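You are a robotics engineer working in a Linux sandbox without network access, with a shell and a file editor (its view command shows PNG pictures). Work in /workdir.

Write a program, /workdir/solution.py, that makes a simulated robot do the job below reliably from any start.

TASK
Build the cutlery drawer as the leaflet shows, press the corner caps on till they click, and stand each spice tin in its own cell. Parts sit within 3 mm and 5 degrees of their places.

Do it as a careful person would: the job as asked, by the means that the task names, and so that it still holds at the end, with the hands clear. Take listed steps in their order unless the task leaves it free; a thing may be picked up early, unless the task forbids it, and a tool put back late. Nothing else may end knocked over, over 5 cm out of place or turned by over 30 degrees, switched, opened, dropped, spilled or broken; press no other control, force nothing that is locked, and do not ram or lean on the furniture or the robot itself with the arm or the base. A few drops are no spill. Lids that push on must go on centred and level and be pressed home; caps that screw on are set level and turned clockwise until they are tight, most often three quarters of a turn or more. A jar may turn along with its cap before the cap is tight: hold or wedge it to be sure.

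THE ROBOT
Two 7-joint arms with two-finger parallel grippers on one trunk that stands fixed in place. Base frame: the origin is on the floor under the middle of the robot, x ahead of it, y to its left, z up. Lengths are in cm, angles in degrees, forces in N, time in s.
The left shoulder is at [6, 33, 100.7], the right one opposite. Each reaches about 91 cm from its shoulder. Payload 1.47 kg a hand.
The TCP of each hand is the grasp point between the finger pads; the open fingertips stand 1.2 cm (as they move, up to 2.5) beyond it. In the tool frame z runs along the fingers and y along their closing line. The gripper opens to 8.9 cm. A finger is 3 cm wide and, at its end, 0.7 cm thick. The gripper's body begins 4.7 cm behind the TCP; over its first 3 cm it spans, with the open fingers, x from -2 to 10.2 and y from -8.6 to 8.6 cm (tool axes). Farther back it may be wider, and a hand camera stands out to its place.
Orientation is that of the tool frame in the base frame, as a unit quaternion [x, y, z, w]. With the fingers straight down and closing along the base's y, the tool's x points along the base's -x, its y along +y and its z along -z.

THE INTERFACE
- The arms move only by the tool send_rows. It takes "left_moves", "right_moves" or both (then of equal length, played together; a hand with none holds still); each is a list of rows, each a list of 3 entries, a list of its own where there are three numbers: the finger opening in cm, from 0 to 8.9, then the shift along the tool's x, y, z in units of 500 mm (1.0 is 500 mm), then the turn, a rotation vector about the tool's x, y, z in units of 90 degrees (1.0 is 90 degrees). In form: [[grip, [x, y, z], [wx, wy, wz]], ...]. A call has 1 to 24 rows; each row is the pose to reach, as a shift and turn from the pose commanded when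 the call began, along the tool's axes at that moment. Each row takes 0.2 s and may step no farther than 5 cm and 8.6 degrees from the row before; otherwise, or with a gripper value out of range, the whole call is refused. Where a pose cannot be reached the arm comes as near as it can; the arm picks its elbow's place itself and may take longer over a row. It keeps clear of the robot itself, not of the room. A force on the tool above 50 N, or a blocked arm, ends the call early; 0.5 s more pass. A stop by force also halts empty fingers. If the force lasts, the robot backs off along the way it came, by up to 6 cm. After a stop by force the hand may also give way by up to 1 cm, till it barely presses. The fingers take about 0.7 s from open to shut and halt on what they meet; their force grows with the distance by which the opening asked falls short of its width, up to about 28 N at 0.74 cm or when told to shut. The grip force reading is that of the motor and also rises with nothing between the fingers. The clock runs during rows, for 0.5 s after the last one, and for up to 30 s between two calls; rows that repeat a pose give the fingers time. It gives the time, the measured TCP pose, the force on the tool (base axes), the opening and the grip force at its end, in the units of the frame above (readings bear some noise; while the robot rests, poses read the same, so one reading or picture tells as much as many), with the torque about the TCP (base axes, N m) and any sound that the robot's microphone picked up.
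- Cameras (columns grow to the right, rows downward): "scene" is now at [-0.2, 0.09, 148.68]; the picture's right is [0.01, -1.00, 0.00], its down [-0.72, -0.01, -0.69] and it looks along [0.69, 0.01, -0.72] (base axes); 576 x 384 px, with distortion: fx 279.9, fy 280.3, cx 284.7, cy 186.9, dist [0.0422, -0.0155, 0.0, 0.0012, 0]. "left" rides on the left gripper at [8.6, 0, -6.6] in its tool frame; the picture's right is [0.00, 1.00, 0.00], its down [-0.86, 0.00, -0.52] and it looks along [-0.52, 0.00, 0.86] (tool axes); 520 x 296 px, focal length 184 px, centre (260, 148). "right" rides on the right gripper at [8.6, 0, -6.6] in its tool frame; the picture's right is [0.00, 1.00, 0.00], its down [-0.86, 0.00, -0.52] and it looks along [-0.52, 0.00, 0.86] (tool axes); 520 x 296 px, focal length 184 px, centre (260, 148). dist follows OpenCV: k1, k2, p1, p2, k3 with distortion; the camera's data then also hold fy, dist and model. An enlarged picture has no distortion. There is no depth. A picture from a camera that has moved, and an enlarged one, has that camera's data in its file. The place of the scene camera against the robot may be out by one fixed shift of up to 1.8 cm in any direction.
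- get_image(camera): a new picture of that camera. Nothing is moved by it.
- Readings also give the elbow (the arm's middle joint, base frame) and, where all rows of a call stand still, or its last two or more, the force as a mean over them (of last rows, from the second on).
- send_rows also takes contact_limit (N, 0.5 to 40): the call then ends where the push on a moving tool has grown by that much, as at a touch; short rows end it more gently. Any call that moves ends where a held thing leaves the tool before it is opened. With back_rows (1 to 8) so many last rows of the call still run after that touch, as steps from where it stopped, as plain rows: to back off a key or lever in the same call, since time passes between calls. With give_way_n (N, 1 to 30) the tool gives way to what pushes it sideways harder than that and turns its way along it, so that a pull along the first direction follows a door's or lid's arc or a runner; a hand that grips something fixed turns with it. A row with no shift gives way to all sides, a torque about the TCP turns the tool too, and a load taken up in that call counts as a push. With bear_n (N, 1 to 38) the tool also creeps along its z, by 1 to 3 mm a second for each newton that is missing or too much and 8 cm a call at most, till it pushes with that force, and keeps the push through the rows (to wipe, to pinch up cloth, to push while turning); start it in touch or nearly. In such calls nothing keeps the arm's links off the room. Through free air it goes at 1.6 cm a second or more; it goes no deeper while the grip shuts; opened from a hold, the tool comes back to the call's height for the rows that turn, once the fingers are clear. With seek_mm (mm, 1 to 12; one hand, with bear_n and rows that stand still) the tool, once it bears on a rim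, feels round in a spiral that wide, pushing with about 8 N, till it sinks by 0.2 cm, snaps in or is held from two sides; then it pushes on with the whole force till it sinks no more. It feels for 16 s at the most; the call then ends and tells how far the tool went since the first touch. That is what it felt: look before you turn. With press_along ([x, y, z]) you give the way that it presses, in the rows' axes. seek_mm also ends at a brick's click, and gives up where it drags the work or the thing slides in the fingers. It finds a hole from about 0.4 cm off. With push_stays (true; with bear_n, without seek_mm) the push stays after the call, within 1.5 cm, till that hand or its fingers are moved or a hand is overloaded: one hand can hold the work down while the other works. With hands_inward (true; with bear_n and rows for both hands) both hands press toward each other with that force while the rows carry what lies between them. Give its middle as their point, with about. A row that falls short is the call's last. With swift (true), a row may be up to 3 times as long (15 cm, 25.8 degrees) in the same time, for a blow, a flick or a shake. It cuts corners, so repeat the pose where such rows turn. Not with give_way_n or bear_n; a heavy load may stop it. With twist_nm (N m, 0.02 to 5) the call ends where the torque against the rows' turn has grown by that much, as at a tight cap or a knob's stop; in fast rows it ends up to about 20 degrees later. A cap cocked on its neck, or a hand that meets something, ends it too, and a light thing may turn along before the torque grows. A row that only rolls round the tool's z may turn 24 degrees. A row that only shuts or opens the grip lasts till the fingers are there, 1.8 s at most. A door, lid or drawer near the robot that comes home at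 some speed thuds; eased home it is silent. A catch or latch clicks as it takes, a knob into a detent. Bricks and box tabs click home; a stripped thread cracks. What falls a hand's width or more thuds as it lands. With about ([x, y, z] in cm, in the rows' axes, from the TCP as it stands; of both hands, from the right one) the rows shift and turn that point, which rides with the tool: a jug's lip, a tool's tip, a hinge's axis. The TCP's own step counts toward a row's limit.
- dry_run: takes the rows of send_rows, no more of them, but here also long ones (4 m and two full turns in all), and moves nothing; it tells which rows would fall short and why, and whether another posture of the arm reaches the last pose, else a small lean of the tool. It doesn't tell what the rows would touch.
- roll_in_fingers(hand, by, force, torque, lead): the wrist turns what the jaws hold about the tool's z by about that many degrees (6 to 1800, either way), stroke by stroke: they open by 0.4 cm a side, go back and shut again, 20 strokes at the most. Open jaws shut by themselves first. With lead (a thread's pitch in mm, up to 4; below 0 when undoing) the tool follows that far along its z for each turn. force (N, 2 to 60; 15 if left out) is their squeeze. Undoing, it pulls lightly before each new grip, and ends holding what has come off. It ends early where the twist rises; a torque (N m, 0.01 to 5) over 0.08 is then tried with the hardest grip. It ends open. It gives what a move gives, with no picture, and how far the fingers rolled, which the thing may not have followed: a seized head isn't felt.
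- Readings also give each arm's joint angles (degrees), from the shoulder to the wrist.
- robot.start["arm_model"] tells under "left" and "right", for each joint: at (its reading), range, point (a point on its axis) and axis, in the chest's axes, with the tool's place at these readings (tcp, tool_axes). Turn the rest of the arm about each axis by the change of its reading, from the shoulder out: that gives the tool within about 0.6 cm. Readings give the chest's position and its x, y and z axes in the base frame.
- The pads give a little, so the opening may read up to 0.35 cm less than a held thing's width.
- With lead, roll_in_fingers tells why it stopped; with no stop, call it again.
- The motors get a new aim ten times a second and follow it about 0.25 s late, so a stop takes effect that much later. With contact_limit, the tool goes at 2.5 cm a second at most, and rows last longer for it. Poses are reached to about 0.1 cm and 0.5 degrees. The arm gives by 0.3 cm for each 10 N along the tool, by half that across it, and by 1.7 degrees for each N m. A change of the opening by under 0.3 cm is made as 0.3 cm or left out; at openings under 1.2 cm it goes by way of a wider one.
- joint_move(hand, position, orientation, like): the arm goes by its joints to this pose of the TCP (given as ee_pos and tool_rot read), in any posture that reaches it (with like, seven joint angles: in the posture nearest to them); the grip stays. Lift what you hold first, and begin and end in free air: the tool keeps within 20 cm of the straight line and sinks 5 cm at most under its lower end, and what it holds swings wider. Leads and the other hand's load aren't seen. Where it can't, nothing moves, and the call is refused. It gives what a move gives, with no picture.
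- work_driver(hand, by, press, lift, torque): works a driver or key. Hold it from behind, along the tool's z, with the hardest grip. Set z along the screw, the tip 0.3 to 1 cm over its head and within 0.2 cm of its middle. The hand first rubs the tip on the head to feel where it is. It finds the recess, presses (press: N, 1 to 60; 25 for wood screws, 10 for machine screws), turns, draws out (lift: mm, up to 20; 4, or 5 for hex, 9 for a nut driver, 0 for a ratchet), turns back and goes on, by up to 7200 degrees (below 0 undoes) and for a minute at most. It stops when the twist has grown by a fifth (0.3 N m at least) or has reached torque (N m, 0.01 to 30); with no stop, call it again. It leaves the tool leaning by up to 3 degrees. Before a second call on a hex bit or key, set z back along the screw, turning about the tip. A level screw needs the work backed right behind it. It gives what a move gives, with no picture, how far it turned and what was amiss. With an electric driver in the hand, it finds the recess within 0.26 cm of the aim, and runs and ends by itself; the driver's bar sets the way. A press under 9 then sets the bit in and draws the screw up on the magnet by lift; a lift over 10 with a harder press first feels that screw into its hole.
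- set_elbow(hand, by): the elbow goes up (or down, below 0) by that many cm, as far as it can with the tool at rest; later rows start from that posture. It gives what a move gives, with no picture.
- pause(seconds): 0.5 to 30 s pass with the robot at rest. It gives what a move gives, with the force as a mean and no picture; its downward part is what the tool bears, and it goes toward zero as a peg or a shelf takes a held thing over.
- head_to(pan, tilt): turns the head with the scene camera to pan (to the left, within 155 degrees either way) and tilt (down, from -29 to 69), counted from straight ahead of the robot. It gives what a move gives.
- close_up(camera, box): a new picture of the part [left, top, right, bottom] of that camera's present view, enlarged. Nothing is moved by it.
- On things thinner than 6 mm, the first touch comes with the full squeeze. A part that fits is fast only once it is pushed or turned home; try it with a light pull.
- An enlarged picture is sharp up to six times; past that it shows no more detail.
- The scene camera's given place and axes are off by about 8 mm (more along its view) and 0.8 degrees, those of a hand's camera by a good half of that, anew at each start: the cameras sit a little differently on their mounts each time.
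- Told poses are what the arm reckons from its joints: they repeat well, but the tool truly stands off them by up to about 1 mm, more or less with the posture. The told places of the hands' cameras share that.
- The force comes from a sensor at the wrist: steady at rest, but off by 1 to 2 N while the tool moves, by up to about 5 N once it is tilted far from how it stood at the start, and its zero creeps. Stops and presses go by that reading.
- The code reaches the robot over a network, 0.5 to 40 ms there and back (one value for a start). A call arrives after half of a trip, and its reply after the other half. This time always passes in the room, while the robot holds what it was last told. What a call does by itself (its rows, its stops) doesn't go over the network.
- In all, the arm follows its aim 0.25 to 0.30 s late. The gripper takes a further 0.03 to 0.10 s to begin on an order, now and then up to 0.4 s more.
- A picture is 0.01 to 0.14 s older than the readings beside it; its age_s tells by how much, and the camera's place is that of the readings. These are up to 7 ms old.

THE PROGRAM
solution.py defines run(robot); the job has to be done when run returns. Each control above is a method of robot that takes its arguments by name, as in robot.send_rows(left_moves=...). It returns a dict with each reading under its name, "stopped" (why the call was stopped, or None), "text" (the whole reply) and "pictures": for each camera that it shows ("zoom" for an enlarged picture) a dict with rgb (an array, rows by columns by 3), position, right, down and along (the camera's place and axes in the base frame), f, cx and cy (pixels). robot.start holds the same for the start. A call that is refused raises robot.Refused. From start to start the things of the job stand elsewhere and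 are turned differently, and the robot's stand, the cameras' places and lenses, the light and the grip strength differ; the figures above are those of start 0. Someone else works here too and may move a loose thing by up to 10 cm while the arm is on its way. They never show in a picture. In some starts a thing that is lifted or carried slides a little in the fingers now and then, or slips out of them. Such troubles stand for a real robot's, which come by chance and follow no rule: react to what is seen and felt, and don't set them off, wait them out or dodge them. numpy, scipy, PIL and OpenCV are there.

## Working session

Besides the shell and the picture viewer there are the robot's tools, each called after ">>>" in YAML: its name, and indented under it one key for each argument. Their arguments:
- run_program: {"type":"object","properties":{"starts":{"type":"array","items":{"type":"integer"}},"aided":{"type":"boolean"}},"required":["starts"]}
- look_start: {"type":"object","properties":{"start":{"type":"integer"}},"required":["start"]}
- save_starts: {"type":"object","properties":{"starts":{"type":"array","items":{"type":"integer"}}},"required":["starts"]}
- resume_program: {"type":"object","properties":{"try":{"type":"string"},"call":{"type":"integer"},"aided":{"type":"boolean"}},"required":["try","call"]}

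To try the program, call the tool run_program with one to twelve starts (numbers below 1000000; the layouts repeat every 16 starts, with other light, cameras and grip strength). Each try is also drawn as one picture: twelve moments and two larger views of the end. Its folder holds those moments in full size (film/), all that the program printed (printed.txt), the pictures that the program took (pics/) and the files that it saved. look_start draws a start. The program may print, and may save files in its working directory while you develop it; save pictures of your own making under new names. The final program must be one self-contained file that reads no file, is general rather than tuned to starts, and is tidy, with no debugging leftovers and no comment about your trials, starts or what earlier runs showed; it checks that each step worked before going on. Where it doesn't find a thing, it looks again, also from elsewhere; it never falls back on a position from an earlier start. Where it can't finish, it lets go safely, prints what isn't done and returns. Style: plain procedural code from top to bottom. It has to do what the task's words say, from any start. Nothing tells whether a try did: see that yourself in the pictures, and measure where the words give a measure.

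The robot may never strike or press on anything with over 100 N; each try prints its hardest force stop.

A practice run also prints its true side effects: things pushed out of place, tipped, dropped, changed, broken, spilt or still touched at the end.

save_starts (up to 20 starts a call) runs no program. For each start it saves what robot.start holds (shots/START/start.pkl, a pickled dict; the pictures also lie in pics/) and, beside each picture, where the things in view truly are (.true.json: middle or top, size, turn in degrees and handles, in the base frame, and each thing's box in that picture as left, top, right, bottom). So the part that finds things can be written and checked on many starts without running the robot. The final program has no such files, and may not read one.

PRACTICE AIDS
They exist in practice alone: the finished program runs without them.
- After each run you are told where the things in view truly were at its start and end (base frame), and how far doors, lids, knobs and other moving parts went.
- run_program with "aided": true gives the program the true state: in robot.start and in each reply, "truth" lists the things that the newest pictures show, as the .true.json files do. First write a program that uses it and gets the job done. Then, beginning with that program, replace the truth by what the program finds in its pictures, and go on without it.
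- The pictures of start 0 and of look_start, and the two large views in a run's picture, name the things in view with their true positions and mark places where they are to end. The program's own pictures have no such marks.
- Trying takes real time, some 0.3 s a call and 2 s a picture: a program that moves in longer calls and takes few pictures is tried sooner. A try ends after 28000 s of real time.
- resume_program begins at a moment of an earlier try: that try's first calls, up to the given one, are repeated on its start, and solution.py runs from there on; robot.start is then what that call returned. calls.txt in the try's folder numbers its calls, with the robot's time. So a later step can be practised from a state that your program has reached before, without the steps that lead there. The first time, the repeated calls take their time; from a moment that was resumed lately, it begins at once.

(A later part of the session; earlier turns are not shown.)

```bash
cd /workdir && cat src/a_shapes.py src/b_vision.py
```

```text
"""Builds the cutlery drawer in the leaflet's order and stands the spice tins in its cells.

Lengths are in cm and angles in degrees. A pose is a 4 x 4 matrix. A part's own frame has its
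origin in the middle of its underside; the drawer floor's x points to the back, its y to the left.
"""
from functools import lru_cache

import cv2
import numpy as np
from scipy.optimize import least_squares
from scipy.spatial.transform import Rotation


# ---------------------------------------------------------------- poses

def frame(x=0.0, y=0.0, z=0.0, yaw=0.0):
    c, s = np.cos(np.radians(yaw)), np.sin(np.radians(yaw))
    return np.array([[c, -s, 0, x], [s, c, 0, y], [0, 0, 1, z], [0, 0, 0, 1.0]])


def twist(six):
    """The pose made of a shift and a rotation vector."""
    pose = frame(*six[:3])
    pose[:3, :3] = Rotation.from_rotvec(six[3:], degrees=True).as_matrix()
    return pose


def inverse(pose):
    return np.linalg.inv(pose)


def difference(origin, pose):
    """Shift and rotation vector from one pose to another, in the axes of the first."""
    step = inverse(origin) @ pose
    return np.r_[step[:3, 3], Rotation.from_matrix(step[:3, :3]).as_rotvec(degrees=True)]


def moved(pose, points):
    return np.asarray(points) @ pose[:3, :3].T + pose[:3, 3]


def raised(pose, by):
    return frame(z=by) @ pose


def yaw_of(pose):
    return np.degrees(np.arctan2(pose[1, 0], pose[0, 0]))


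def wrapped(angle, period=360):
    return (angle + period / 2) % period - period / 2


def tool_pose(point, heading, tilt, roll=0.0):
    """Fingers down and leaning toward the heading by the tilt, with the camera ahead of them."""
    pose = frame(*point)
    pose[:3, :3] = Rotation.from_euler("ZYX", [heading, -tilt, 180 + roll], degrees=True).as_matrix()
    return pose


def tool_angles(pose):
    heading, pitch, roll = Rotation.from_matrix(pose[:3, :3]).as_euler("ZYX", degrees=True)
    return np.array([heading, -pitch, wrapped(roll - 180)])


# ---------------------------------------------------------------- the kit

FLOOR_TOP = 1.6
WALL_HEIGHT = 6.0
PEG_X, PEG_Y, PEG_HEIGHT = 12.5, 15.0, 3.4
POST, GROOVE, POST_HEIGHT, STUD_TOP = 1.285, 0.68, 6.2, 6.92
RAIL_X = 6.8
DIVIDER_YS = (7.5, 0.0, -7.5)
SLOT = 0.47
CORNERS = {"back right": (1, -1, 180), "front right": (-1, -1, 90),
           "front left": (-1, 1, 0), "back left": (1, 1, -90)}
TIN_YS = {"paprika": 11.25, "turmeric": 3.75, "basil": -3.75, "pepper": -11.25}


def ring(corners, z):
    points = [(x, y, z) for x, y in corners]
    return list(zip(points, points[1:] + points[:1]))


def rectangle(x0, x1, y0, y1, z):
    return ring([(x0, y0), (x1, y0), (x1, y1), (x0, y1)], z)


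def square(half, z, x=0.0, y=0.0):
    return rectangle(x - half, x + half, y - half, y + half, z)


def circle(radius, z):
    angles = np.radians(np.arange(0, 360, 10))
    return ring(radius * np.c_[np.cos(angles), np.sin(angles)], z)


def dots(segments):
    """Points along edges, with their directions; short edges get theirs closer together."""
    rows = []
    for a, b in np.array(segments, float):
        length = np.linalg.norm(b - a)
        count = int(np.clip(length / 0.15, 2, 7 + length / 1.2))
        rows += [np.r_[a + (b - a) * (k + 1) / (count + 1), (b - a) / length] for k in range(count)]
    return np.array(rows)


def shape(height, outline, boxes, tint, period, more_edges=()):
    """outline runs anticlockwise round the top face; tint is the mix of log red, green and blue
    in which that face outshines the table; period is the turn that leaves the part the same."""
    return {"height": height, "outline": dots(outline), "edges": dots(list(outline) + list(more_edges)),
            "boxes": np.array(boxes, float), "tint": np.array(tint, np.float32), "period": period}


def board(length, notches, tint, period):
    cuts = [-length / 2] + [x + side for x in sorted(notches) for side in (-0.52, 0.52)] + [length / 2]
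    spans = list(zip(cuts[::2], cuts[1::2]))
    outline = [edge for a, b in spans for edge in rectangle(a, b, -0.4, 0.4, WALL_HEIGHT)]
    ends = [outline[3], outline[-3]]
    return shape(WALL_HEIGHT, outline, [(-length / 2, length / 2, -0.4, 0.4, 0, WALL_HEIGHT)], tint, period, ends * 3)


def tin(tint):
    return shape(8.0, circle(2.2, 8.0), [(-2.2, 2.2, -0.9, 0.9, 0, 8), (-0.9, 0.9, -2.2, 2.2, 0, 8),
                                         (-1.7, 1.7, -1.7, 1.7, 0, 8)], tint, 10)


PEGS = [(sx * PEG_X, sy * PEG_Y) for sx, sy, _ in CORNERS.values()]
POST_SECTION = [(-POST, -POST), (-SLOT, -POST), (-SLOT, -GROOVE), (SLOT, -GROOVE), (SLOT, -POST), (POST, -POST),
                (POST, -SLOT), (GROOVE, -SLOT), (GROOVE, SLOT), (POST, SLOT), (POST, POST), (-POST, POST)]
SHAPES = {
    "floor": shape(FLOOR_TOP, rectangle(-14, 14, -16.5, 16.5, FLOOR_TOP),
                   [(-14, 14, -16.5, 16.5, 0, FLOOR_TOP)]
                   + [(x - 0.4, x + 0.4, y - 0.4, y + 0.4, 0, FLOOR_TOP + PEG_HEIGHT) for x, y in PEGS],
                   (0.5, 0, 0.5), 180,
                   [edge for x, y in PEGS for edge in square(0.2, FLOOR_TOP + PEG_HEIGHT, x, y)]),
    "post": shape(POST_HEIGHT, ring(POST_SECTION, POST_HEIGHT),
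                  [(*plan, 0, POST_HEIGHT) for plan in ((-POST, GROOVE, -GROOVE, POST), (GROOVE, POST, SLOT, POST),
                                                        (-POST, -SLOT, -POST, -GROOVE), (SLOT, POST, -POST, -SLOT))]
                  + [(-0.58, 0.58, -0.58, 0.58, 0, STUD_TOP - 0.3), (-0.45, 0.45, -0.45, 0.45, 0, STUD_TOP)],
                  (1, -1, 1), 360, square(0.45, STUD_TOP) + ring(POST_SECTION, 0)
                  + [((x, y, 0), (x, y, POST_HEIGHT)) for x, y in POST_SECTION if POST in (abs(x), abs(y))]),
    "cap": shape(1.5, square(1.35, 1.5), [(-1.35, 1.35, -1.35, 1.35, 0, 1.5)], (1, -2.1, 1), 90,
                 square(1.35, 0)),
    "long wall": board(28.5, DIVIDER_YS, (1, -1, 1), 180),
    "short wall": board(23.5, [RAIL_X], (1, -1, 1), 360),
    "rail": board(30.8, DIVIDER_YS, (1.8, -0.8, 0), 180),
    "divider": board(25.8, [], (1.8, -0.8, 0), 360),
    "paprika": tin((1, -1, 0)),
    "turmeric": tin((0.5, 0.5, -1)),
    "basil": tin((-1.2, 1.4, -0.4)),
    "pepper": tin((1, -2.1, 1)),
}
BOARDS = ("long wall", "short wall", "rail", "divider")


# ---------------------------------------------------------------- the hand

SIDE = {"left": 1, "right": -1}
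WIDE_OPEN = 8.9
CAMERA_MOUNT = twist([8.645, 0, -6.62, 0, -31.13, 0]) @ frame(yaw=90)


def fingertip(opening):
    """How far the fingertips stand beyond the TCP; they swing on parallel links."""
    return np.sqrt(5.5 ** 2 - (opening / 2 - 0.9) ** 2) - 3.0


def gripper_boxes(opening):
    tip = fingertip(opening)
    boxes = [(-2, 2, -5, 5, -8, -4.7), (-3, 3, -5, 5, -12, -8), (-3.8, 3.8, -4.5, 4.5, -22, -12)]
    for half, inner, outer, top, bottom in ((1.55, 0, 0.7, 1, 0), (1.55, 0, 1.25, 3.9, 1),
                                            (1.5, 0.2, 1.8, 4.7, 3.2), (1.3, 0, 2.4, 7, 4.0),
                                            (1.3, 0, 3.0, 7, 4.6), (1.0, 0, 4.3, 8, 5.2)):
        for side in (1, -1):
            ys = sorted(side * (opening / 2 + y) for y in (inner, outer))
            boxes.append((-half, half, *ys, tip - top, tip - bottom))
    return np.array(boxes)


# ---------------------------------------------------------------- pictures
# A picture holds rgb, f, centre (in array coordinates), camera (its pose) and fingers (the pose
# and boxes of the gripper that took it). A solid is such a pair of a pose and boxes.

ROUNDING = 0.1      # how far a seen edge may lie from the model's sharp one


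def project(picture, points):
    local = moved(inverse(picture["camera"]), points)
    return local[..., :2] / np.maximum(local[..., 2:], 0.5) * picture["f"] + picture["centre"]


def in_sight(picture, points, solids):
    """Which points lie inside the picture and behind none of the solids."""
    size = np.array(picture["rgb"].shape[1::-1])
    pixels = project(picture, points)
    seen = np.all((pixels > 3) & (pixels < size - 4), axis=1)
    hand_pose, hand_boxes = picture["fingers"]
    for pose, boxes, margin in [(hand_pose, hand_boxes, 0.08)] + [(p, b, -0.03) for p, b in solids]:
        eye = moved(inverse(pose), picture["camera"][:3, 3])
        rays = moved(inverse(pose), points) - eye + 1e-9
        for box in boxes:
            a, b = (box[::2] - margin - eye) / rays, (box[1::2] + margin - eye) / rays
            enter, leave = np.minimum(a, b).max(axis=1), np.maximum(a, b).min(axis=1)
            seen &= (enter > leave) | (enter > 1) | (leave < 0)
    return seen


def colours_at(picture, pixels):
    pixels = pixels.astype(np.float32)
    return cv2.remap(picture["rgb"], pixels[..., 0], pixels[..., 1], cv2.INTER_CUBIC,
                     borderMode=cv2.BORDER_REPLICATE)


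def trace_edges(picture, pose, edges, reach, solids, tint=None):
    """Looks across each visible edge point, up to reach pixels, for the edge in the picture."""
    edges = edges[in_sight(picture, moved(pose, edges[:, :3]), solids)]
    pixels = project(picture, moved(pose, edges[:, :3]))
    along = project(picture, moved(pose, edges[:, :3] + 0.01 * edges[:, 3:])) - pixels
    along /= np.linalg.norm(along, axis=1, keepdims=True) + 1e-12
    across = np.c_[-along[:, 1], along[:, 0]]
    if not len(edges):
        return edges, pixels, across, np.zeros(0, bool)
    steps = np.arange(-reach - 1.5, reach + 1.6, 0.5)
    lines = pixels[:, None] + steps[:, None] * across[:, None]
    profile = sum(colours_at(picture, lines + k * along[:, None]) for k in (-1.5, -0.5, 0.5, 1.5)) / 4
    slope, steps = profile[:, :-4] - profile[:, 4:], steps[2:-2]
    strength = np.linalg.norm(slope, axis=2) if tint is None else np.maximum(slope @ tint, 0)
    before, middle, after = strength[:, :-2], strength[:, 1:-1], strength[:, 2:]
    merit = np.sqrt(middle) * ((middle >= before) & (middle > after)) / (1 + (steps[1:-1] / reach) ** 2 / 2)
    best = np.arange(len(edges)), merit.argmax(axis=1)
    bend = np.minimum(before[best] - 2 * middle[best] + after[best], -1e-6)
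    offset = steps[1:-1][best[1]] + np.clip((before[best] - after[best]) / bend / 4, -0.5, 0.5)
    clear = (merit[best] > 0) & (middle[best] > 5 + 0.03 * profile.mean(axis=(1, 2)))
    return edges, pixels + offset[:, None] * across, across, clear


def edge_errors(picture, pose, trace):
    edges, pixels, across, found = trace
    return np.sum((project(picture, moved(pose, edges[:, :3])) - pixels) * across, axis=1)[found]


def scale_of(picture, pose, edges):
    """Pixels per cm at a model."""
    return picture["f"] / max(np.median(moved(inverse(picture["camera"]) @ pose, edges[:, :3])[:, 2]), 5)


def telling_edges(kind, pose, picture):
    """A part's edges; of caps and lids, which are rounded, only those of the silhouette."""
    edges = SHAPES[kind]["edges"]
    if kind != "cap" and kind not in TIN_YS:
        return edges
    sight = moved(inverse(pose), picture["camera"][:3, 3]) - edges[:, :3]
    side_shows = sight[:, 0] * edges[:, 4] > sight[:, 1] * edges[:, 3]
    return edges[side_shows != np.isclose(edges[:, 2], SHAPES[kind]["height"])]


def fit(pictures, edges, boxes, guess, slack, reach, solids=()):
    """Moves a model till its edges lie on those of the pictures. slack tells how far it is likely
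    to be off along and about its own axes. Gives the pose and the share of edge points that agree."""
    six, slack = np.zeros(6), np.array(slack, float)
    for width in (reach, reach / 2, reach / 4, 0, 0):
        pose = guess @ twist(six * slack)
        reaches = [max(2.5, max(width, ROUNDING) * scale_of(p, pose, edges)) for p in pictures]
        traces = [trace_edges(p, pose, edges, r, [(pose, boxes), *solids]) for p, r in zip(pictures, reaches)]
        noise = np.concatenate([np.full(t[3].sum(), r / 4) for t, r in zip(traces, reaches)])
        if len(noise) < 6:
            return guess, 0.0
        for _ in range(5):
            poses = [guess @ twist((six + nudge) * slack) for nudge in np.vstack([np.zeros(6), np.eye(6) / 100])]
            errors = np.array([np.concatenate([edge_errors(p, pose, t) for p, t in zip(pictures, traces)])
                               for pose in poses])
            slopes = (errors[1:] - errors[0]) * 100
            weighted = slopes / (noise ** 2 + errors[0] ** 2) / 4
            six -= np.linalg.solve(weighted @ slopes.T + np.eye(6), weighted @ errors[0] + six)
    return guess @ twist(six * slack), np.sum(abs(errors[0]) < 2.4 * noise) / sum(len(t[3]) for t in traces)


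def search(picture, kind, foot, yaws, around, radius, count, cell=0.1):
    """Slides the outline of a standing part's top over the picture, as seen from straight above.
    Gives the best places as (score, pose)."""
    form = SHAPES[kind]
    points, directions = form["outline"][:, :3], form["outline"][:, 3:]
    lengthwise = abs(directions[:, 0]) > abs(directions[:, 1])
    directions = directions / np.where(lengthwise, 2 * lengthwise.sum(), 2 * (~lengthwise).sum())[:, None]
    rim = int(np.linalg.norm(points[:, :2], axis=1).max() / cell) + 2
    half = int(radius / cell)
    axis = np.arange(-half - rim, half + rim + 1) * cell
    plane = np.dstack([*np.meshgrid(around[0] + axis, around[1] + axis),
                       np.full((len(axis),) * 2, foot + form["height"])])
    grain = cell * picture["f"] / (picture["camera"][2, 3] - plane[0, 0, 2])
    tinted = 100 * np.log(picture["rgb"] + 20) @ form["tint"]
    smooth = dict(picture, rgb=cv2.GaussianBlur(tinted, (0, 0), max(0.5, 0.8 * grain)))
    flat = colours_at(smooth, project(picture, plane))
    coarse = plane[2::4, 2::4]
    seen = in_sight(picture, coarse.reshape(-1, 3), []).reshape(coarse.shape[:2])
    slope = np.dstack(np.gradient(flat)[::-1])
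    slope *= (cv2.resize(seen.astype(np.float32), flat.shape) / (np.linalg.norm(slope, axis=2) + 4))[..., None]
    slope_x, slope_y = cv2.split(cv2.GaussianBlur(slope, (0, 0), 0.6))
    best, best_yaw = np.full((2 * half + 1,) * 2, -1.0), np.zeros((2 * half + 1,) * 2)
    for yaw in yaws:
        score = np.zeros(best.shape, np.float32)
        turn = frame(yaw=yaw)
        for (u, v), (dx, dy, _) in zip(np.rint(moved(turn, points)[:, :2] / cell).astype(int) + rim,
                                       moved(turn, directions).tolist()):
            window = np.s_[v:v + len(score), u:u + len(score)]
            score += dx * slope_y[window] - dy * slope_x[window]
        best_yaw[score > best] = yaw
        best = np.maximum(best, score)
    places = []
    for _ in range(count):
        v, u = np.unravel_index(best.argmax(), best.shape)
        places.append((best[v, u], frame(*plane[v + rim, u + rim, :2], foot, best_yaw[v, u])))
        extent = np.maximum(points[:, :2].max(axis=0) * 1.4, 2) / cell
        cv2.ellipse(best, ((int(u), int(v)), tuple(2 * extent), best_yaw[v, u]), -1, -1)
    return places
```

```bash
cd /workdir && cat src/c_motion.py src/d_look.py
```

```text
# ---------------------------------------------------------------- moving the arms

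CRUISE = 17.5       # TCP height over the table at which a carried part clears everything
state = {}          # the robot, its latest readings and all that has been found out so far


class Setback(Exception):
    """A step did not work; it may be tried again."""


def call(control, **arguments):
    reply = getattr(state["robot"], control)(**arguments)
    state["reading"].update(reply)
    dbg_call(control, arguments, reply)  #DBG
    return reply


def reading(hand, name):
    return np.array(state["reading"][f"{hand}_{name}"], float)


def hand_pose(hand):
    pose = frame(*reading(hand, "ee_pos"))
    pose[:3, :3] = Rotation.from_quat(reading(hand, "tool_rot")).as_matrix()
    return pose


def aim(hand):
    return state["aim"][hand]


def shoulder(hand):
    return np.add(state["reading"]["chest position"], state["reading"]["arm_model"][hand]["point"][0])


def strain(hand, pose):
    """How awkward a pose is for the arm; infinite where it is out of reach."""
    flange = pose[:3, 3] - 24.7 * pose[:3, 2] - shoulder(hand)
    along = flange @ pose[:3, 2]
    wrist = np.hypot(along, np.sqrt(flange @ flange - along ** 2) - 7.6)
    turn = abs(wrapped(yaw_of(pose) - np.degrees(np.arctan2(flange[1], flange[0]))))
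    if not 24 < wrist < 64.3 or turn > 125:
        return np.inf
    return max(0, wrist - 57) ** 2 / 8 + max(0, 44 - wrist) ** 2 / 40 + max(0, turn - 70) ** 2 / 500


def line(start, goal, pace=4.5):
    """Poses on the straight way to the goal, in steps that begin and end gently."""
    shift, angles = goal[:3, 3] - start[:3, 3], tool_angles(start)
    turn = tool_angles(goal) - angles
    count = int(np.ceil(max(np.linalg.norm(shift) / pace, np.linalg.norm(turn) / 7.5, 1)))
    steps = np.cumsum([1] if count == 1 else [0.5] + [1] * (count - 1) + [0.5]) / count
    return [tool_pose(start[:3, 3] + s * shift, *(angles + s * turn)) for s in steps]


def follow(paths, **options):
    """Plays paths of equal length with one hand or both, and keeps track of each arm's aim.
    Tells why they stopped early, if they did."""
    length = min(len(path) for path in paths.values())
    for first in range(0, length, 24):
        moves = {}
        for hand, path in paths.items():
            steps = [difference(aim(hand), pose) for pose in path[first:first + 24]]
            moves[f"{hand}_moves"] = [[state["opening"][hand], list(s[:3] / 50), list(s[3:] / 90)] for s in steps]
        reply = call("send_rows", **moves, **options)
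        for hand, path in paths.items():
            rows = [aim(hand)] + path[first:first + 24]
            if "on the row's line" in reply["text"]:
                state["aim"][hand] = nearest_on(rows, reading(hand, "ee_pos"))
            else:
                state["aim"][hand] = hand_pose(hand) if "commanded pose" in reply["text"] else rows[-1]
            dbg_aim(hand, len(rows) - 1)  #DBG
        if reply["stopped"]:
            return reply["stopped"]
    return None


def nearest_on(path, point):
    poses = []
    for start, end in zip(path, path[1:]):
        step = end[:3, 3] - start[:3, 3]
        poses.append(frame(*step * np.clip((point - start[:3, 3]) @ step / (step @ step + 1e-9), 0, 1)) @ start)
    return min(poses, key=lambda pose: np.linalg.norm(pose[:3, 3] - point))


def glide(hand, *goals, pace=4.5, rest=0, **options):
    """Goes straight from goal to goal; the arm takes aims in whole millimetres."""
    path = [aim(hand)]
    for goal in goals:
        path += line(path[-1], frame(*(goal[:3, 3].round(1) - goal[:3, 3])) @ goal, pace)
    return follow({hand: path[1:] + path[-1:] * rest}, **options)


def move(hand, *goals, **options):
    """A move through free air, which nothing should stop."""
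    stopped = glide(hand, *goals, **options)
    if stopped:
        raise Setback(f"the {hand} arm was stopped: {stopped}")


def trim(hand, goal, **options):
    """Moves to a goal nearby and takes out what is left of the error there."""
    move(hand, goal, rest=2, **options)
    for _ in range(2):
        error = goal[:3, 3] - reading(hand, "ee_pos")
        if abs(error).max() > 0.085:
            move(hand, frame(*0.7 * error * (abs(error) > 0.085)) @ aim(hand), rest=1)
    if np.abs(difference(hand_pose(hand), goal) / [1, 1, 1, 4, 4, 4]).max() > 0.4:
        raise Setback(f"the {hand} arm does not reach its goal")


def set_opening(hand, opening):
    state["opening"][hand] = opening
    glide(hand, rest=2)


def at_cruise(pose):
    return raised(pose, max(0, state["table"] + CRUISE - pose[2, 3]))


def untangle(hand):
    """Brings the arm back to its plain posture, elbow up, where it has wound away from that."""
    joints = np.abs(reading(hand, "joint angles"))
    if max(joints[0], joints[2], joints[4]) < 105 and joints[6] < 130:
        return
    move(hand, at_cruise(aim(hand)), tool_pose([58, 38 * SIDE[hand], state["table"] + 28], 0, 10))
    go_home(hand)


def go_home(hand):
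    home = tool_pose([58, 40 * SIDE[hand], hand_pose(hand)[2, 3]], 0, 10)
    try:
        call("joint_move", hand=hand, position=list(home[:3, 3]), like=[0, 0, 0, 115, 0, 55, 0],
             orientation=list(Rotation.from_matrix(home[:3, :3]).as_quat()))
    except state["robot"].Refused as refusal:
        raise Setback(f"the {hand} arm cannot change its posture: {refusal}")
    state["aim"][hand] = home


def travel(hand, goal, opening=None):
    """Up to a clear height, across and down to the goal, with the other hand out of the way."""
    other = "left" if hand == "right" else "right"
    if hand_pose(other)[1, 3] * SIDE[other] < 28 + max(0, goal[1, 3] * SIDE[other]):
        park(other)
    if opening is not None and opening != state["opening"][hand]:
        if hand_pose(hand)[2, 3] < state["table"] + CRUISE - 4:
            move(hand, at_cruise(aim(hand)))
        state["opening"][hand] = opening
    now = aim(hand)
    low = [at_cruise(pose) for pose in (now, goal) if pose[2, 3] < state["table"] + CRUISE - 0.5]
    move(hand, *low, goal, rest=4)


def park(hand):
    move(hand, at_cruise(aim(hand)), tool_pose([60, 46 * SIDE[hand], state["table"] + 25], 0, 15))


# ---------------------------------------------------------------- finding things
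# A thing is a dict with its kind and pose. state["loose"] lists those that wait on the table,
# state["built"] holds those in the drawer by name, with poses in the frame of its floor.

RACK_BASE = 0.4
RACK_BOXES = np.array([(-6, 6, -2.1, 2.1, -RACK_BASE, 1.6)])
LEVEL = (0.01, 0.01)
STORES = [("right", ("rail", "divider")), ("right", tuple(TIN_YS)),
          ("left", ("long wall", "short wall")), ("left", ("post", "cap"))]
LOOKOUTS = [(68, 23), (68, 31), (57, 38), (70, 42), (85, 36), (55, 24), (84, 22), (60, 49), (78, 49)]


def take_picture(hand, points=None, margin=1.0):
    """A picture by the hand's camera; with points, one enlarged round them."""
    if points is None:
        shot = call("get_image", camera=hand)["pictures"][hand]
    else:
        lens = state["lens"][hand]
        size = np.array(lens["rgb"].shape[1::-1], float)
        view = {"camera": hand_pose(hand) @ state["mount"][hand], "f": lens["f"], "centre": [lens["cx"], lens["cy"]]}
        spread = np.reshape(points, (-1, 1, 3)) + margin * np.vstack([np.eye(3), -np.eye(3)])
        pixels = np.clip(project(view, spread).reshape(-1, 2), 0, size)
        half = size / 2 * np.clip((np.ptp(pixels, axis=0) / size).max(), 1 / 5, 0.9)
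        middle = np.clip((pixels.min(axis=0) + pixels.max(axis=0)) / 2, half, size - half)
        shot = call("close_up", camera=hand, box=np.r_[middle - half, middle + half].tolist())["pictures"]["zoom"]
    tool = hand_pose(hand)
    axes = np.array([shot["right"], shot["down"], shot["along"]]).T
    tool[:3, :3] = Rotation.from_matrix(axes @ CAMERA_MOUNT[:3, :3].T).as_matrix()
    return {"rgb": np.asarray(shot["rgb"], np.float32), "f": shot["f"],
            "centre": np.array([shot["cx"], shot["cy"]]) - 0.5, "camera": tool @ state["mount"][hand],
            "fingers": (tool, gripper_boxes(reading(hand, "opening")))}


def look_down(hand, x, y, height, heading=0.0):
    """Puts the camera at a height over a spot of the table, or as near as the arm gets, for a picture."""
    options = []
    for back in (0, 3, 6, 10, 15, 25):
        for tilt in range(22, 56, 3):
            pose = tool_pose([0, 0, 0], heading, tilt)
            toward = shoulder(hand)[:2] - [x, y]
            spot = np.r_[[x, y] + back * toward / np.linalg.norm(toward), state["table"] + height]
            pose[:3, 3] = spot - (pose @ CAMERA_MOUNT)[:3, 3]
            options.append((strain(hand, pose) + back + abs(tilt - 31) / 5, pose))
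    travel(hand, min(options, key=lambda option: option[0])[1], WIDE_OPEN)
    return take_picture(hand)


def find_floor(hand):
    """The rough pose of the bare drawer floor; its known size tells the table's height."""
    for x, y in ((60, 0), (62, 14), (56, -12), (72, 5)):
        move(hand, tool_pose([x, y * SIDE[hand], 102], 0, 28), rest=2)
        picture = take_picture(hand)
        eye = picture["camera"][:3, 3]
        places = [search(picture, "floor", eye[2] - depth, range(-21, 22, 3), eye, 15, 1, cell=0.5)[0]
                  for depth in np.geomspace(27, 52, 27)]
        _, pose = max(places, key=lambda place: place[0])
        pose, share = fit([picture], SHAPES["floor"]["outline"], [], pose, (1, 1, 1, 1, 1, 3), 1.2)
        dbg("floor", max(p[0] for p in places), show(pose), share)  #DBG
        if share > 0.7:
            return frame(*pose[:3, 3], yaw_of(pose))
    raise Setback("the drawer floor was not found")


def calibrate(hand, floor):
    """Finds how the camera sits on the hand, and the floor's exact pose, from several views of the floor."""
    form, pictures = SHAPES["floor"], []
    for heading, tilt, distance in ((25, 22, 28), (0, 6, 27), (-25, 46, 26), (-60, 28, 23), (-90, 14, 27), (-90, 40, 27)):
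        pose = tool_pose([0, 0, 0], heading * SIDE[hand], tilt)
        pose[:3, 3] = moved(floor, [-1, 0, FLOOR_TOP]) - moved(pose @ CAMERA_MOUNT, [0, 0, distance])
        if strain(hand, pose) < np.inf:
            travel(hand, pose, 1.5)
            pictures.append(take_picture(hand))

    def views(values):
        return [dict(p, camera=p["fingers"][0] @ CAMERA_MOUNT @ twist(values[:6])) for p in pictures]

    def errors(values):
        return np.concatenate([edge_errors(p, frame(*values[6:]), t) for p, t in zip(views(values), traces)])

    values = np.r_[np.zeros(6), floor[:3, 3], yaw_of(floor)]
    for reach in (18, 9, 4, 2, 2):
        traces = [trace_edges(p, frame(*values[6:]), form["outline"], reach, [], form["tint"]) for p in views(values)]
        values = least_squares(errors, values, loss="cauchy", f_scale=reach / 6).x
    dbg("calibrate", hand, values, np.median(abs(errors(values))), len(pictures))  #DBG
    if len(pictures) < 4 or np.median(abs(errors(values))) > 0.4:
        raise Setback(f"the {hand} camera's views of the drawer floor disagree")
    state["mount"][hand] = CAMERA_MOUNT @ twist(values[:6])
    state["drawer"] = frame(*values[6:])
    state["table"] = state["table as seen"][hand] = values[8]


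def drawer_solids(without=None):
    return [(state["drawer"] @ part["pose"], SHAPES[part["kind"]]["boxes"])
            for name, part in state["built"].items() if name != without]


def obstacles(without):
    loose = [(thing["pose"], SHAPES[thing["kind"]]["boxes"]) for thing in state["loose"] if thing is not without]
    return loose + [(pose, RACK_BOXES) for pose in state["racks"]] + drawer_solids()


def colour_fits(picture, kind, pose):
    """Whether the top of a lid or cap has the colour of its kind."""
    spots = [(x, y, SHAPES[kind]["height"]) for x in (-0.8, 0, 0.8) for y in (-0.8, 0, 0.8)]
    red, green, blue = np.median(colours_at(picture, project(picture, moved(pose, spots))[None])[0], axis=0) + 10
    dbg("   colour", kind, np.array([red, green, blue]))  #DBG
    dark = green < 1.09 * (red + blue) / 2 and 0.72 < red / blue < 1.42 and green < 165
    return {"paprika": red > 1.7 * green, "turmeric": green > 1.6 * blue and green < red < 1.6 * green,
            "basil": green > 1.5 * red, "pepper": dark, "cap": dark}.get(kind, True)


def measure(hand, kind, guess, reach, slack, solids=(), wide=None):
    """Fits a part in enlarged pictures, of a board's two halves or of a small part as a whole."""
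    form = SHAPES[kind]
    points = form["edges"][:, :3]
    if kind in BOARDS:
        wide = wide or take_picture(hand)
        marks = points[abs(form["edges"][:, 4]) > 0.9]
        marks = marks[in_sight(wide, moved(guess, marks), solids)]
        ends = marks[[marks[:, 0].argmin(), marks[:, 0].argmax()]] if len(marks) else []
        pictures = [wide] + [take_picture(hand, moved(guess, end), 4.0) for end in ends]
    else:
        pictures = [take_picture(hand, moved(guess, points), 0.6 + reach)]
    edges = telling_edges(kind, guess, pictures[0])
    pose, share = fit(pictures, edges, form["boxes"], guess, slack, reach, solids)
    edges = form["outline"] if kind == "post" else edges
    shares = []
    for across in (False, True):
        traces = [trace_edges(p, pose, edges[(abs(edges[:, 4]) > 0.7) == across],
                              max(3, 1.3 * ROUNDING * scale_of(p, pose, edges)), [(pose, form["boxes"]), *solids])
                  for p in pictures]
        shares.append(sum(t[3].sum() for t in traces) / max(sum(len(t[3]) for t in traces), 4))
    dbg_fit(kind, pictures, dict(form, edges=edges), guess, pose, share, shares, solids)  #DBG
    return pose, min(shares) * colour_fits(pictures[-1], kind, pose)


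def measure_standing(hand, kind, guess, reach, wide=None):
    slack = (0.4, 0.2, 0.005, 1.5, 0.02, 1) if kind in BOARDS else (0.6, 0.6, 0.04, *LEVEL, 8)
    return measure(hand, kind, guess, reach, slack, wide=wide)


def scan(hand, kinds, x, y, radius):
    """Looks down on a spot and renews the list of the loose things of these kinds round it."""
    picture = look_down(hand, x, y, 31 if kinds[0] in BOARDS else 27)
    candidates = []
    for kind in kinds:
        foot = state["table as seen"][hand]
        if kind in BOARDS:
            places = search(picture, kind, foot + RACK_BASE, np.arange(-4, 4.1, 0.5), (x, y), radius, 4)
        else:
            yaws = range(0, SHAPES[kind]["period"], 10)
            places = search(picture, kind, foot, yaws, (x, y), radius, 2 if kind in TIN_YS else 5)
        candidates += [(score, kind, pose) for score, pose in places if score > (0.5 if kind == "post" else 0.37)]
    found = []
    for score, kind, pose in sorted(candidates, key=lambda candidate: -candidate[0]):
        if not any(overlap(thing, pose) for thing in found):
            dbg("  candidate", kind, score, show(pose))  #DBG
            pose, share = measure_standing(hand, kind, pose, 0.3 if kind in BOARDS else 0.5, picture)
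            if share > 0.7:
                found.append({"kind": kind, "pose": pose})
    state["loose"] = found + [thing for thing in state["loose"]
                              if not any(overlap(thing, new["pose"]) for new in found)
                              and not (thing["kind"] in kinds and max(abs(thing["pose"][:2, 3] - [x, y])) < 3)]
    state["racks"] += [thing["pose"] for thing in found if thing["kind"] in BOARDS
                       and all(abs(pose[1, 3] - thing["pose"][1, 3]) > 2 for pose in state["racks"])]
    dbg("scan", x, y, [(t["kind"], show(t["pose"])) for t in found])  #DBG
    return found


def overlap(thing, pose):
    half = SHAPES[thing["kind"]]["outline"][:, :2].max(axis=0)
    return np.all(abs(difference(thing["pose"], pose)[:2]) < half + 1.1)


def loose(kind):
    return [thing for thing in state["loose"] if thing["kind"] == kind]


def survey(hand, kinds, wanted):
    """Looks over the hand's side of the table, from one spot after another, till all wanted are seen."""
    spots = LOOKOUTS if kinds[0] in BOARDS else LOOKOUTS[2:] + LOOKOUTS[:2]
    for x, y in spots:
        if all(len(loose(kind)) >= count for kind, count in wanted.items()):
            return
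        scan(hand, kinds, x, y * SIDE[hand], 6.5 if spots is LOOKOUTS else 12)


def track_drawer(hand, pictures):
    """Renews the drawer's pose from the edges of the floor and of all that stands on it."""
    edges, solids = [], drawer_solids()
    for part in state["built"].values():
        own = SHAPES[part["kind"]]["edges" if part["kind"] == "floor" else "outline"]
        edges.append(np.c_[moved(part["pose"], own[:, :3]), own[:, 3:] @ part["pose"][:3, :3].T])
    edges = np.vstack(edges)
    edges = edges[np.any([in_sight(p, moved(state["drawer"], edges[:, :3]), solids) for p in pictures], axis=0)]
    guess = frame(*state["drawer"][:2, 3], state["table as seen"][hand], yaw_of(state["drawer"]))
    pose, share = fit(pictures, edges, [], guess, (0.3, 0.3, 0.03, *LEVEL, 1), 0.5, held_solids(hand))
    dbg_fit("drawer", pictures, {"edges": edges, "boxes": []}, guess, pose, share, [], held_solids(hand))  #DBG
    if share < 0.5:
        raise Setback("the drawer is not where it was")
    state["drawer"] = pose


def held_solids(hand):
    held = state["held"].get(hand)
    return [(hand_pose(hand) @ held["pose"], SHAPES[held["kind"]]["boxes"])] if held else []
```

```bash
cd /workdir && cat src/e_handle.py
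```

```text
# ---------------------------------------------------------------- choosing a grip

GRIP_SPOTS = {"long wall": (0, -2, -4), "rail": (0, -2, -4, -5.5), "short wall": (0, -2, -3.5), "divider": (2.2,)}


def grip_width(kind):
    return 2 * SHAPES[kind]["outline"][:, 1].max().round(2)


def grasp(kind, heading, tilt, along):
    """The tool's pose in a part's frame; the fingers' lowest corner is at a height that suits the kind."""
    lowest = 0.3 if kind == "cap" else 6.3 if kind in TIN_YS else 3.0 if kind == "post" else 2.9
    pose = tool_pose([0, 0, 0], heading, tilt)
    pose[:3, 3] = [along - pose[0, 2], -pose[1, 2], lowest - moved(pose, [-1.5, 0, fingertip(grip_width(kind))])[2]]
    return pose


@lru_cache
def grasps(kind):
    """All ways to hold a standing part, each with a cost. The camera must see a board's notch or end."""
    if kind in BOARDS:
        return [(1.5 * abs(along) + abs(tilt - 36) / 5, grasp(kind, 0, tilt, along))
                for along in GRIP_SPOTS[kind] for tilt in range(36, 55, 3)]
    return [(abs(tilt - 22) / 15, grasp(kind, heading, tilt, 0))
            for heading in range(0, 360, 15 if kind in TIN_YS else 90) for tilt in range(0, 71, 5)]


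@lru_cache
def gripper_points(opening):
    grids = [np.meshgrid(*[np.linspace(a, b, int((b - a) / (0.8 if box[5] > -4 else 1.6)) + 2)
                           for a, b in box.reshape(3, 2)]) for box in gripper_boxes(opening)]
    return np.vstack([np.stack(grid, axis=-1).reshape(-1, 3) for grid in grids])


def clearance(pose, opening, solids):
    """The least distance between the gripper and the solids, as far as it is under 1 cm."""
    points = moved(pose, gripper_points(opening))
    points = points[points[:, 2] < state["table"] + 11]
    least = 1.0
    for solid, boxes in solids:
        local = (points - solid[:3, 3]) @ solid[:3, :3]
        near = local[np.all((local > boxes[:, ::2].min(axis=0) - 1) & (local < boxes[:, 1::2].max(axis=0) + 1), axis=1)]
        outside = np.maximum(np.maximum(boxes[:, ::2] - near[:, None], near[:, None] - boxes[:, 1::2]), 0)
        least = np.linalg.norm(outside, axis=2).min(initial=least)
    return least


def best_grip(hand, thing, start, targets, extra_costs=None):
    """The least awkward way to take a part at start and put it at one of the targets:
    (cost, grasp, target), with an infinite cost where there is none."""
    kind, options = thing["kind"], []
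    for cost, grip in grasps(kind):
        cost += strain(hand, start @ grip)
        if cost < np.inf:
            options += [(cost + strain(hand, target @ grip) + extra, grip, target)
                        for target, extra in zip(targets, extra_costs or [0] * len(targets))]
    best, solids, crowding = (np.inf, None, None), obstacles(thing), {}
    for cost, grip, target in sorted(options, key=lambda option: option[0]):
        for pose in (start @ grip, target @ grip):
            if cost < best[0]:
                key = (pose.round(1) + 0.0).tobytes()
                if key not in crowding:
                    room = clearance(pose, grip_width(kind) + 0.8, solids)
                    crowding[key] = np.inf if room < 0.1 else 12 * max(0, 0.7 - room)
                cost += crowding[key]
        if cost < best[0]:
            best = cost, grip, target
    return best


def same_places(kind, pose):
    return [pose @ frame(yaw=yaw) for yaw in range(0, 360, max(SHAPES[kind]["period"], 15))]


def plan(thing, place):
    """How to bring a part to its place in the drawer: (cost, hand, grasp, target, is it the place).
    Where one grip won't do, a post or cap is first stood in the middle of the drawer floor."""
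    def direct(start):
        targets = same_places(thing["kind"], state["drawer"] @ place)
        ways = [(*best_grip(hand, thing, start, targets), hand) for hand in SIDE]
        cost, grip, target, hand = min(ways, key=lambda way: way[0])
        return cost, hand, grip, target, True

    best = direct(thing["pose"])
    if best[0] > 12 and thing["kind"] in ("post", "cap") and not thing.get("relayed"):
        spots = [state["drawer"] @ frame(-1, 0, FLOOR_TOP, yaw) for yaw in range(0, 360, 30)]
        onward = [direct(spot)[0] + 6 for spot in spots]
        for hand in SIDE:
            cost, grip, target = best_grip(hand, thing, thing["pose"], spots, onward)
            if cost < best[0]:
                best = cost, hand, grip, target, False
    return best


# ---------------------------------------------------------------- taking and carrying

def pick(hand, thing, grip):
    """Looks once more from just above a thing, takes it and lifts it."""
    kind, width = thing["kind"], grip_width(thing["kind"])
    hover = 4.5 if kind in BOARDS or kind == "post" else 3.5
    travel(hand, raised(thing["pose"] @ grip, hover), width + (1.0 if kind in BOARDS else 2.0))
    pose, share = measure_standing(hand, kind, thing["pose"], 0.4)
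    state["loose"] = [other for other in state["loose"] if other is not thing]
    if share < 0.6:
        raise Setback(f"the {kind} is not where it was")
    goal = frame(*pose[:3, 3], yaw_of(pose)) @ grip
    if kind in BOARDS:
        goal[:2, 3] = (pose @ grip)[:2, 3]
    else:
        set_opening(hand, width + 0.8)
    move(hand, raised(goal, hover))
    trim(hand, goal, contact_limit=6)
    set_opening(hand, 0)
    if abs(reading(hand, "opening") - width + 0.1) > 0.4:
        set_opening(hand, width + 1.2)
        raise Setback(f"the fingers did not get hold of the {kind}")
    in_plane = np.array([1, 0, 1, 0, 1, 0])
    pose = inverse(grip @ twist(difference(goal, hand_pose(hand)) * in_plane))
    held = state["held"][hand] = {"kind": kind, "as seen": fit_held(hand, kind, pose)}
    held["bias"] = twist(difference(held["as seen"] @ inverse(pose), frame()) * in_plane)
    held["pose"] = held["bias"] @ held["as seen"]
    dbg("picked", kind, reading(hand, "opening"), reading(hand, "gripper_force"))  #DBG
    move(hand, raised(aim(hand), 3), pace=1.0)


def fit_held(hand, kind, guess):
    """The pose of the held part in the tool's frame, as the hand's camera sees it."""
    form = SHAPES[kind]
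    picture = take_picture(hand, moved(hand_pose(hand) @ guess, form["edges"][:, :3]), 0.8)
    tool = picture["fingers"][0]
    slack = (0.3, 0.05, 0.005, 0.02, 0.02, 0.3) if kind in BOARDS else (0.3, 0.05, 0.2, 0.2, 1.5, 0.3)
    pose, share = fit([picture], telling_edges(kind, tool @ guess, picture), form["boxes"], tool @ guess, slack, 0.4)
    dbg_fit("held " + kind, [picture], form, tool @ guess, pose, share, [], [])  #DBG
    return inverse(tool) @ pose


def check_hold(hand):
    """Renews the pose of the held part in the fingers, if it has visibly slid."""
    held = state["held"][hand]
    if reading(hand, "opening") < grip_width(held["kind"]) - 0.5:
        raise Setback(f"the {held['kind']} has left the fingers")
    seen = fit_held(hand, held["kind"], held["as seen"])
    view = {"camera": state["mount"][hand], "f": 1.0, "centre": 0.0}
    before, now = (project(view, moved(pose, SHAPES[held["kind"]]["edges"][:, :3])) for pose in (held["as seen"], seen))
    shift = np.linalg.norm(now - before, axis=1)[abs(before[:, 1]) < 0.8].mean()
    dbg("hold shift", shift * 1000)  #DBG
    if shift > (0.014 if held["kind"] in BOARDS else 0.007):
        held["as seen"], held["pose"] = seen, held["bias"] @ seen


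def tool_for(hand, target):
    return target @ inverse(state["held"][hand]["pose"])


def release(hand):
    held = state["held"].pop(hand)
    set_opening(hand, grip_width(held["kind"]) + 0.9)
    move(hand, raised(aim(hand), 4.5), pace=1.5, rest=3)


def gap_to(hand, target):
    return hand_pose(hand)[2, 3] - tool_for(hand, target)[2, 3]


def lower(hand, target, height, **options):
    """Moves the held part straight down to a height over the target."""
    return glide(hand, raised(aim(hand), tool_for(hand, target)[2, 3] + height - aim(hand)[2, 3]), **options)


def set_down(hand, target, force):
    """Lowers the held part till it bears on something. Tells how far above the target it then is."""
    if gap_to(hand, target) < 0.6 or not lower(hand, target, 0.5, pace=0.35, contact_limit=force):
        lower(hand, target, -0.3 - 0.035 * force, pace=0.1, contact_limit=force)
    dbg("set_down", gap_to(hand, target), reading(hand, "wrist_force"))  #DBG
    return gap_to(hand, target)
```

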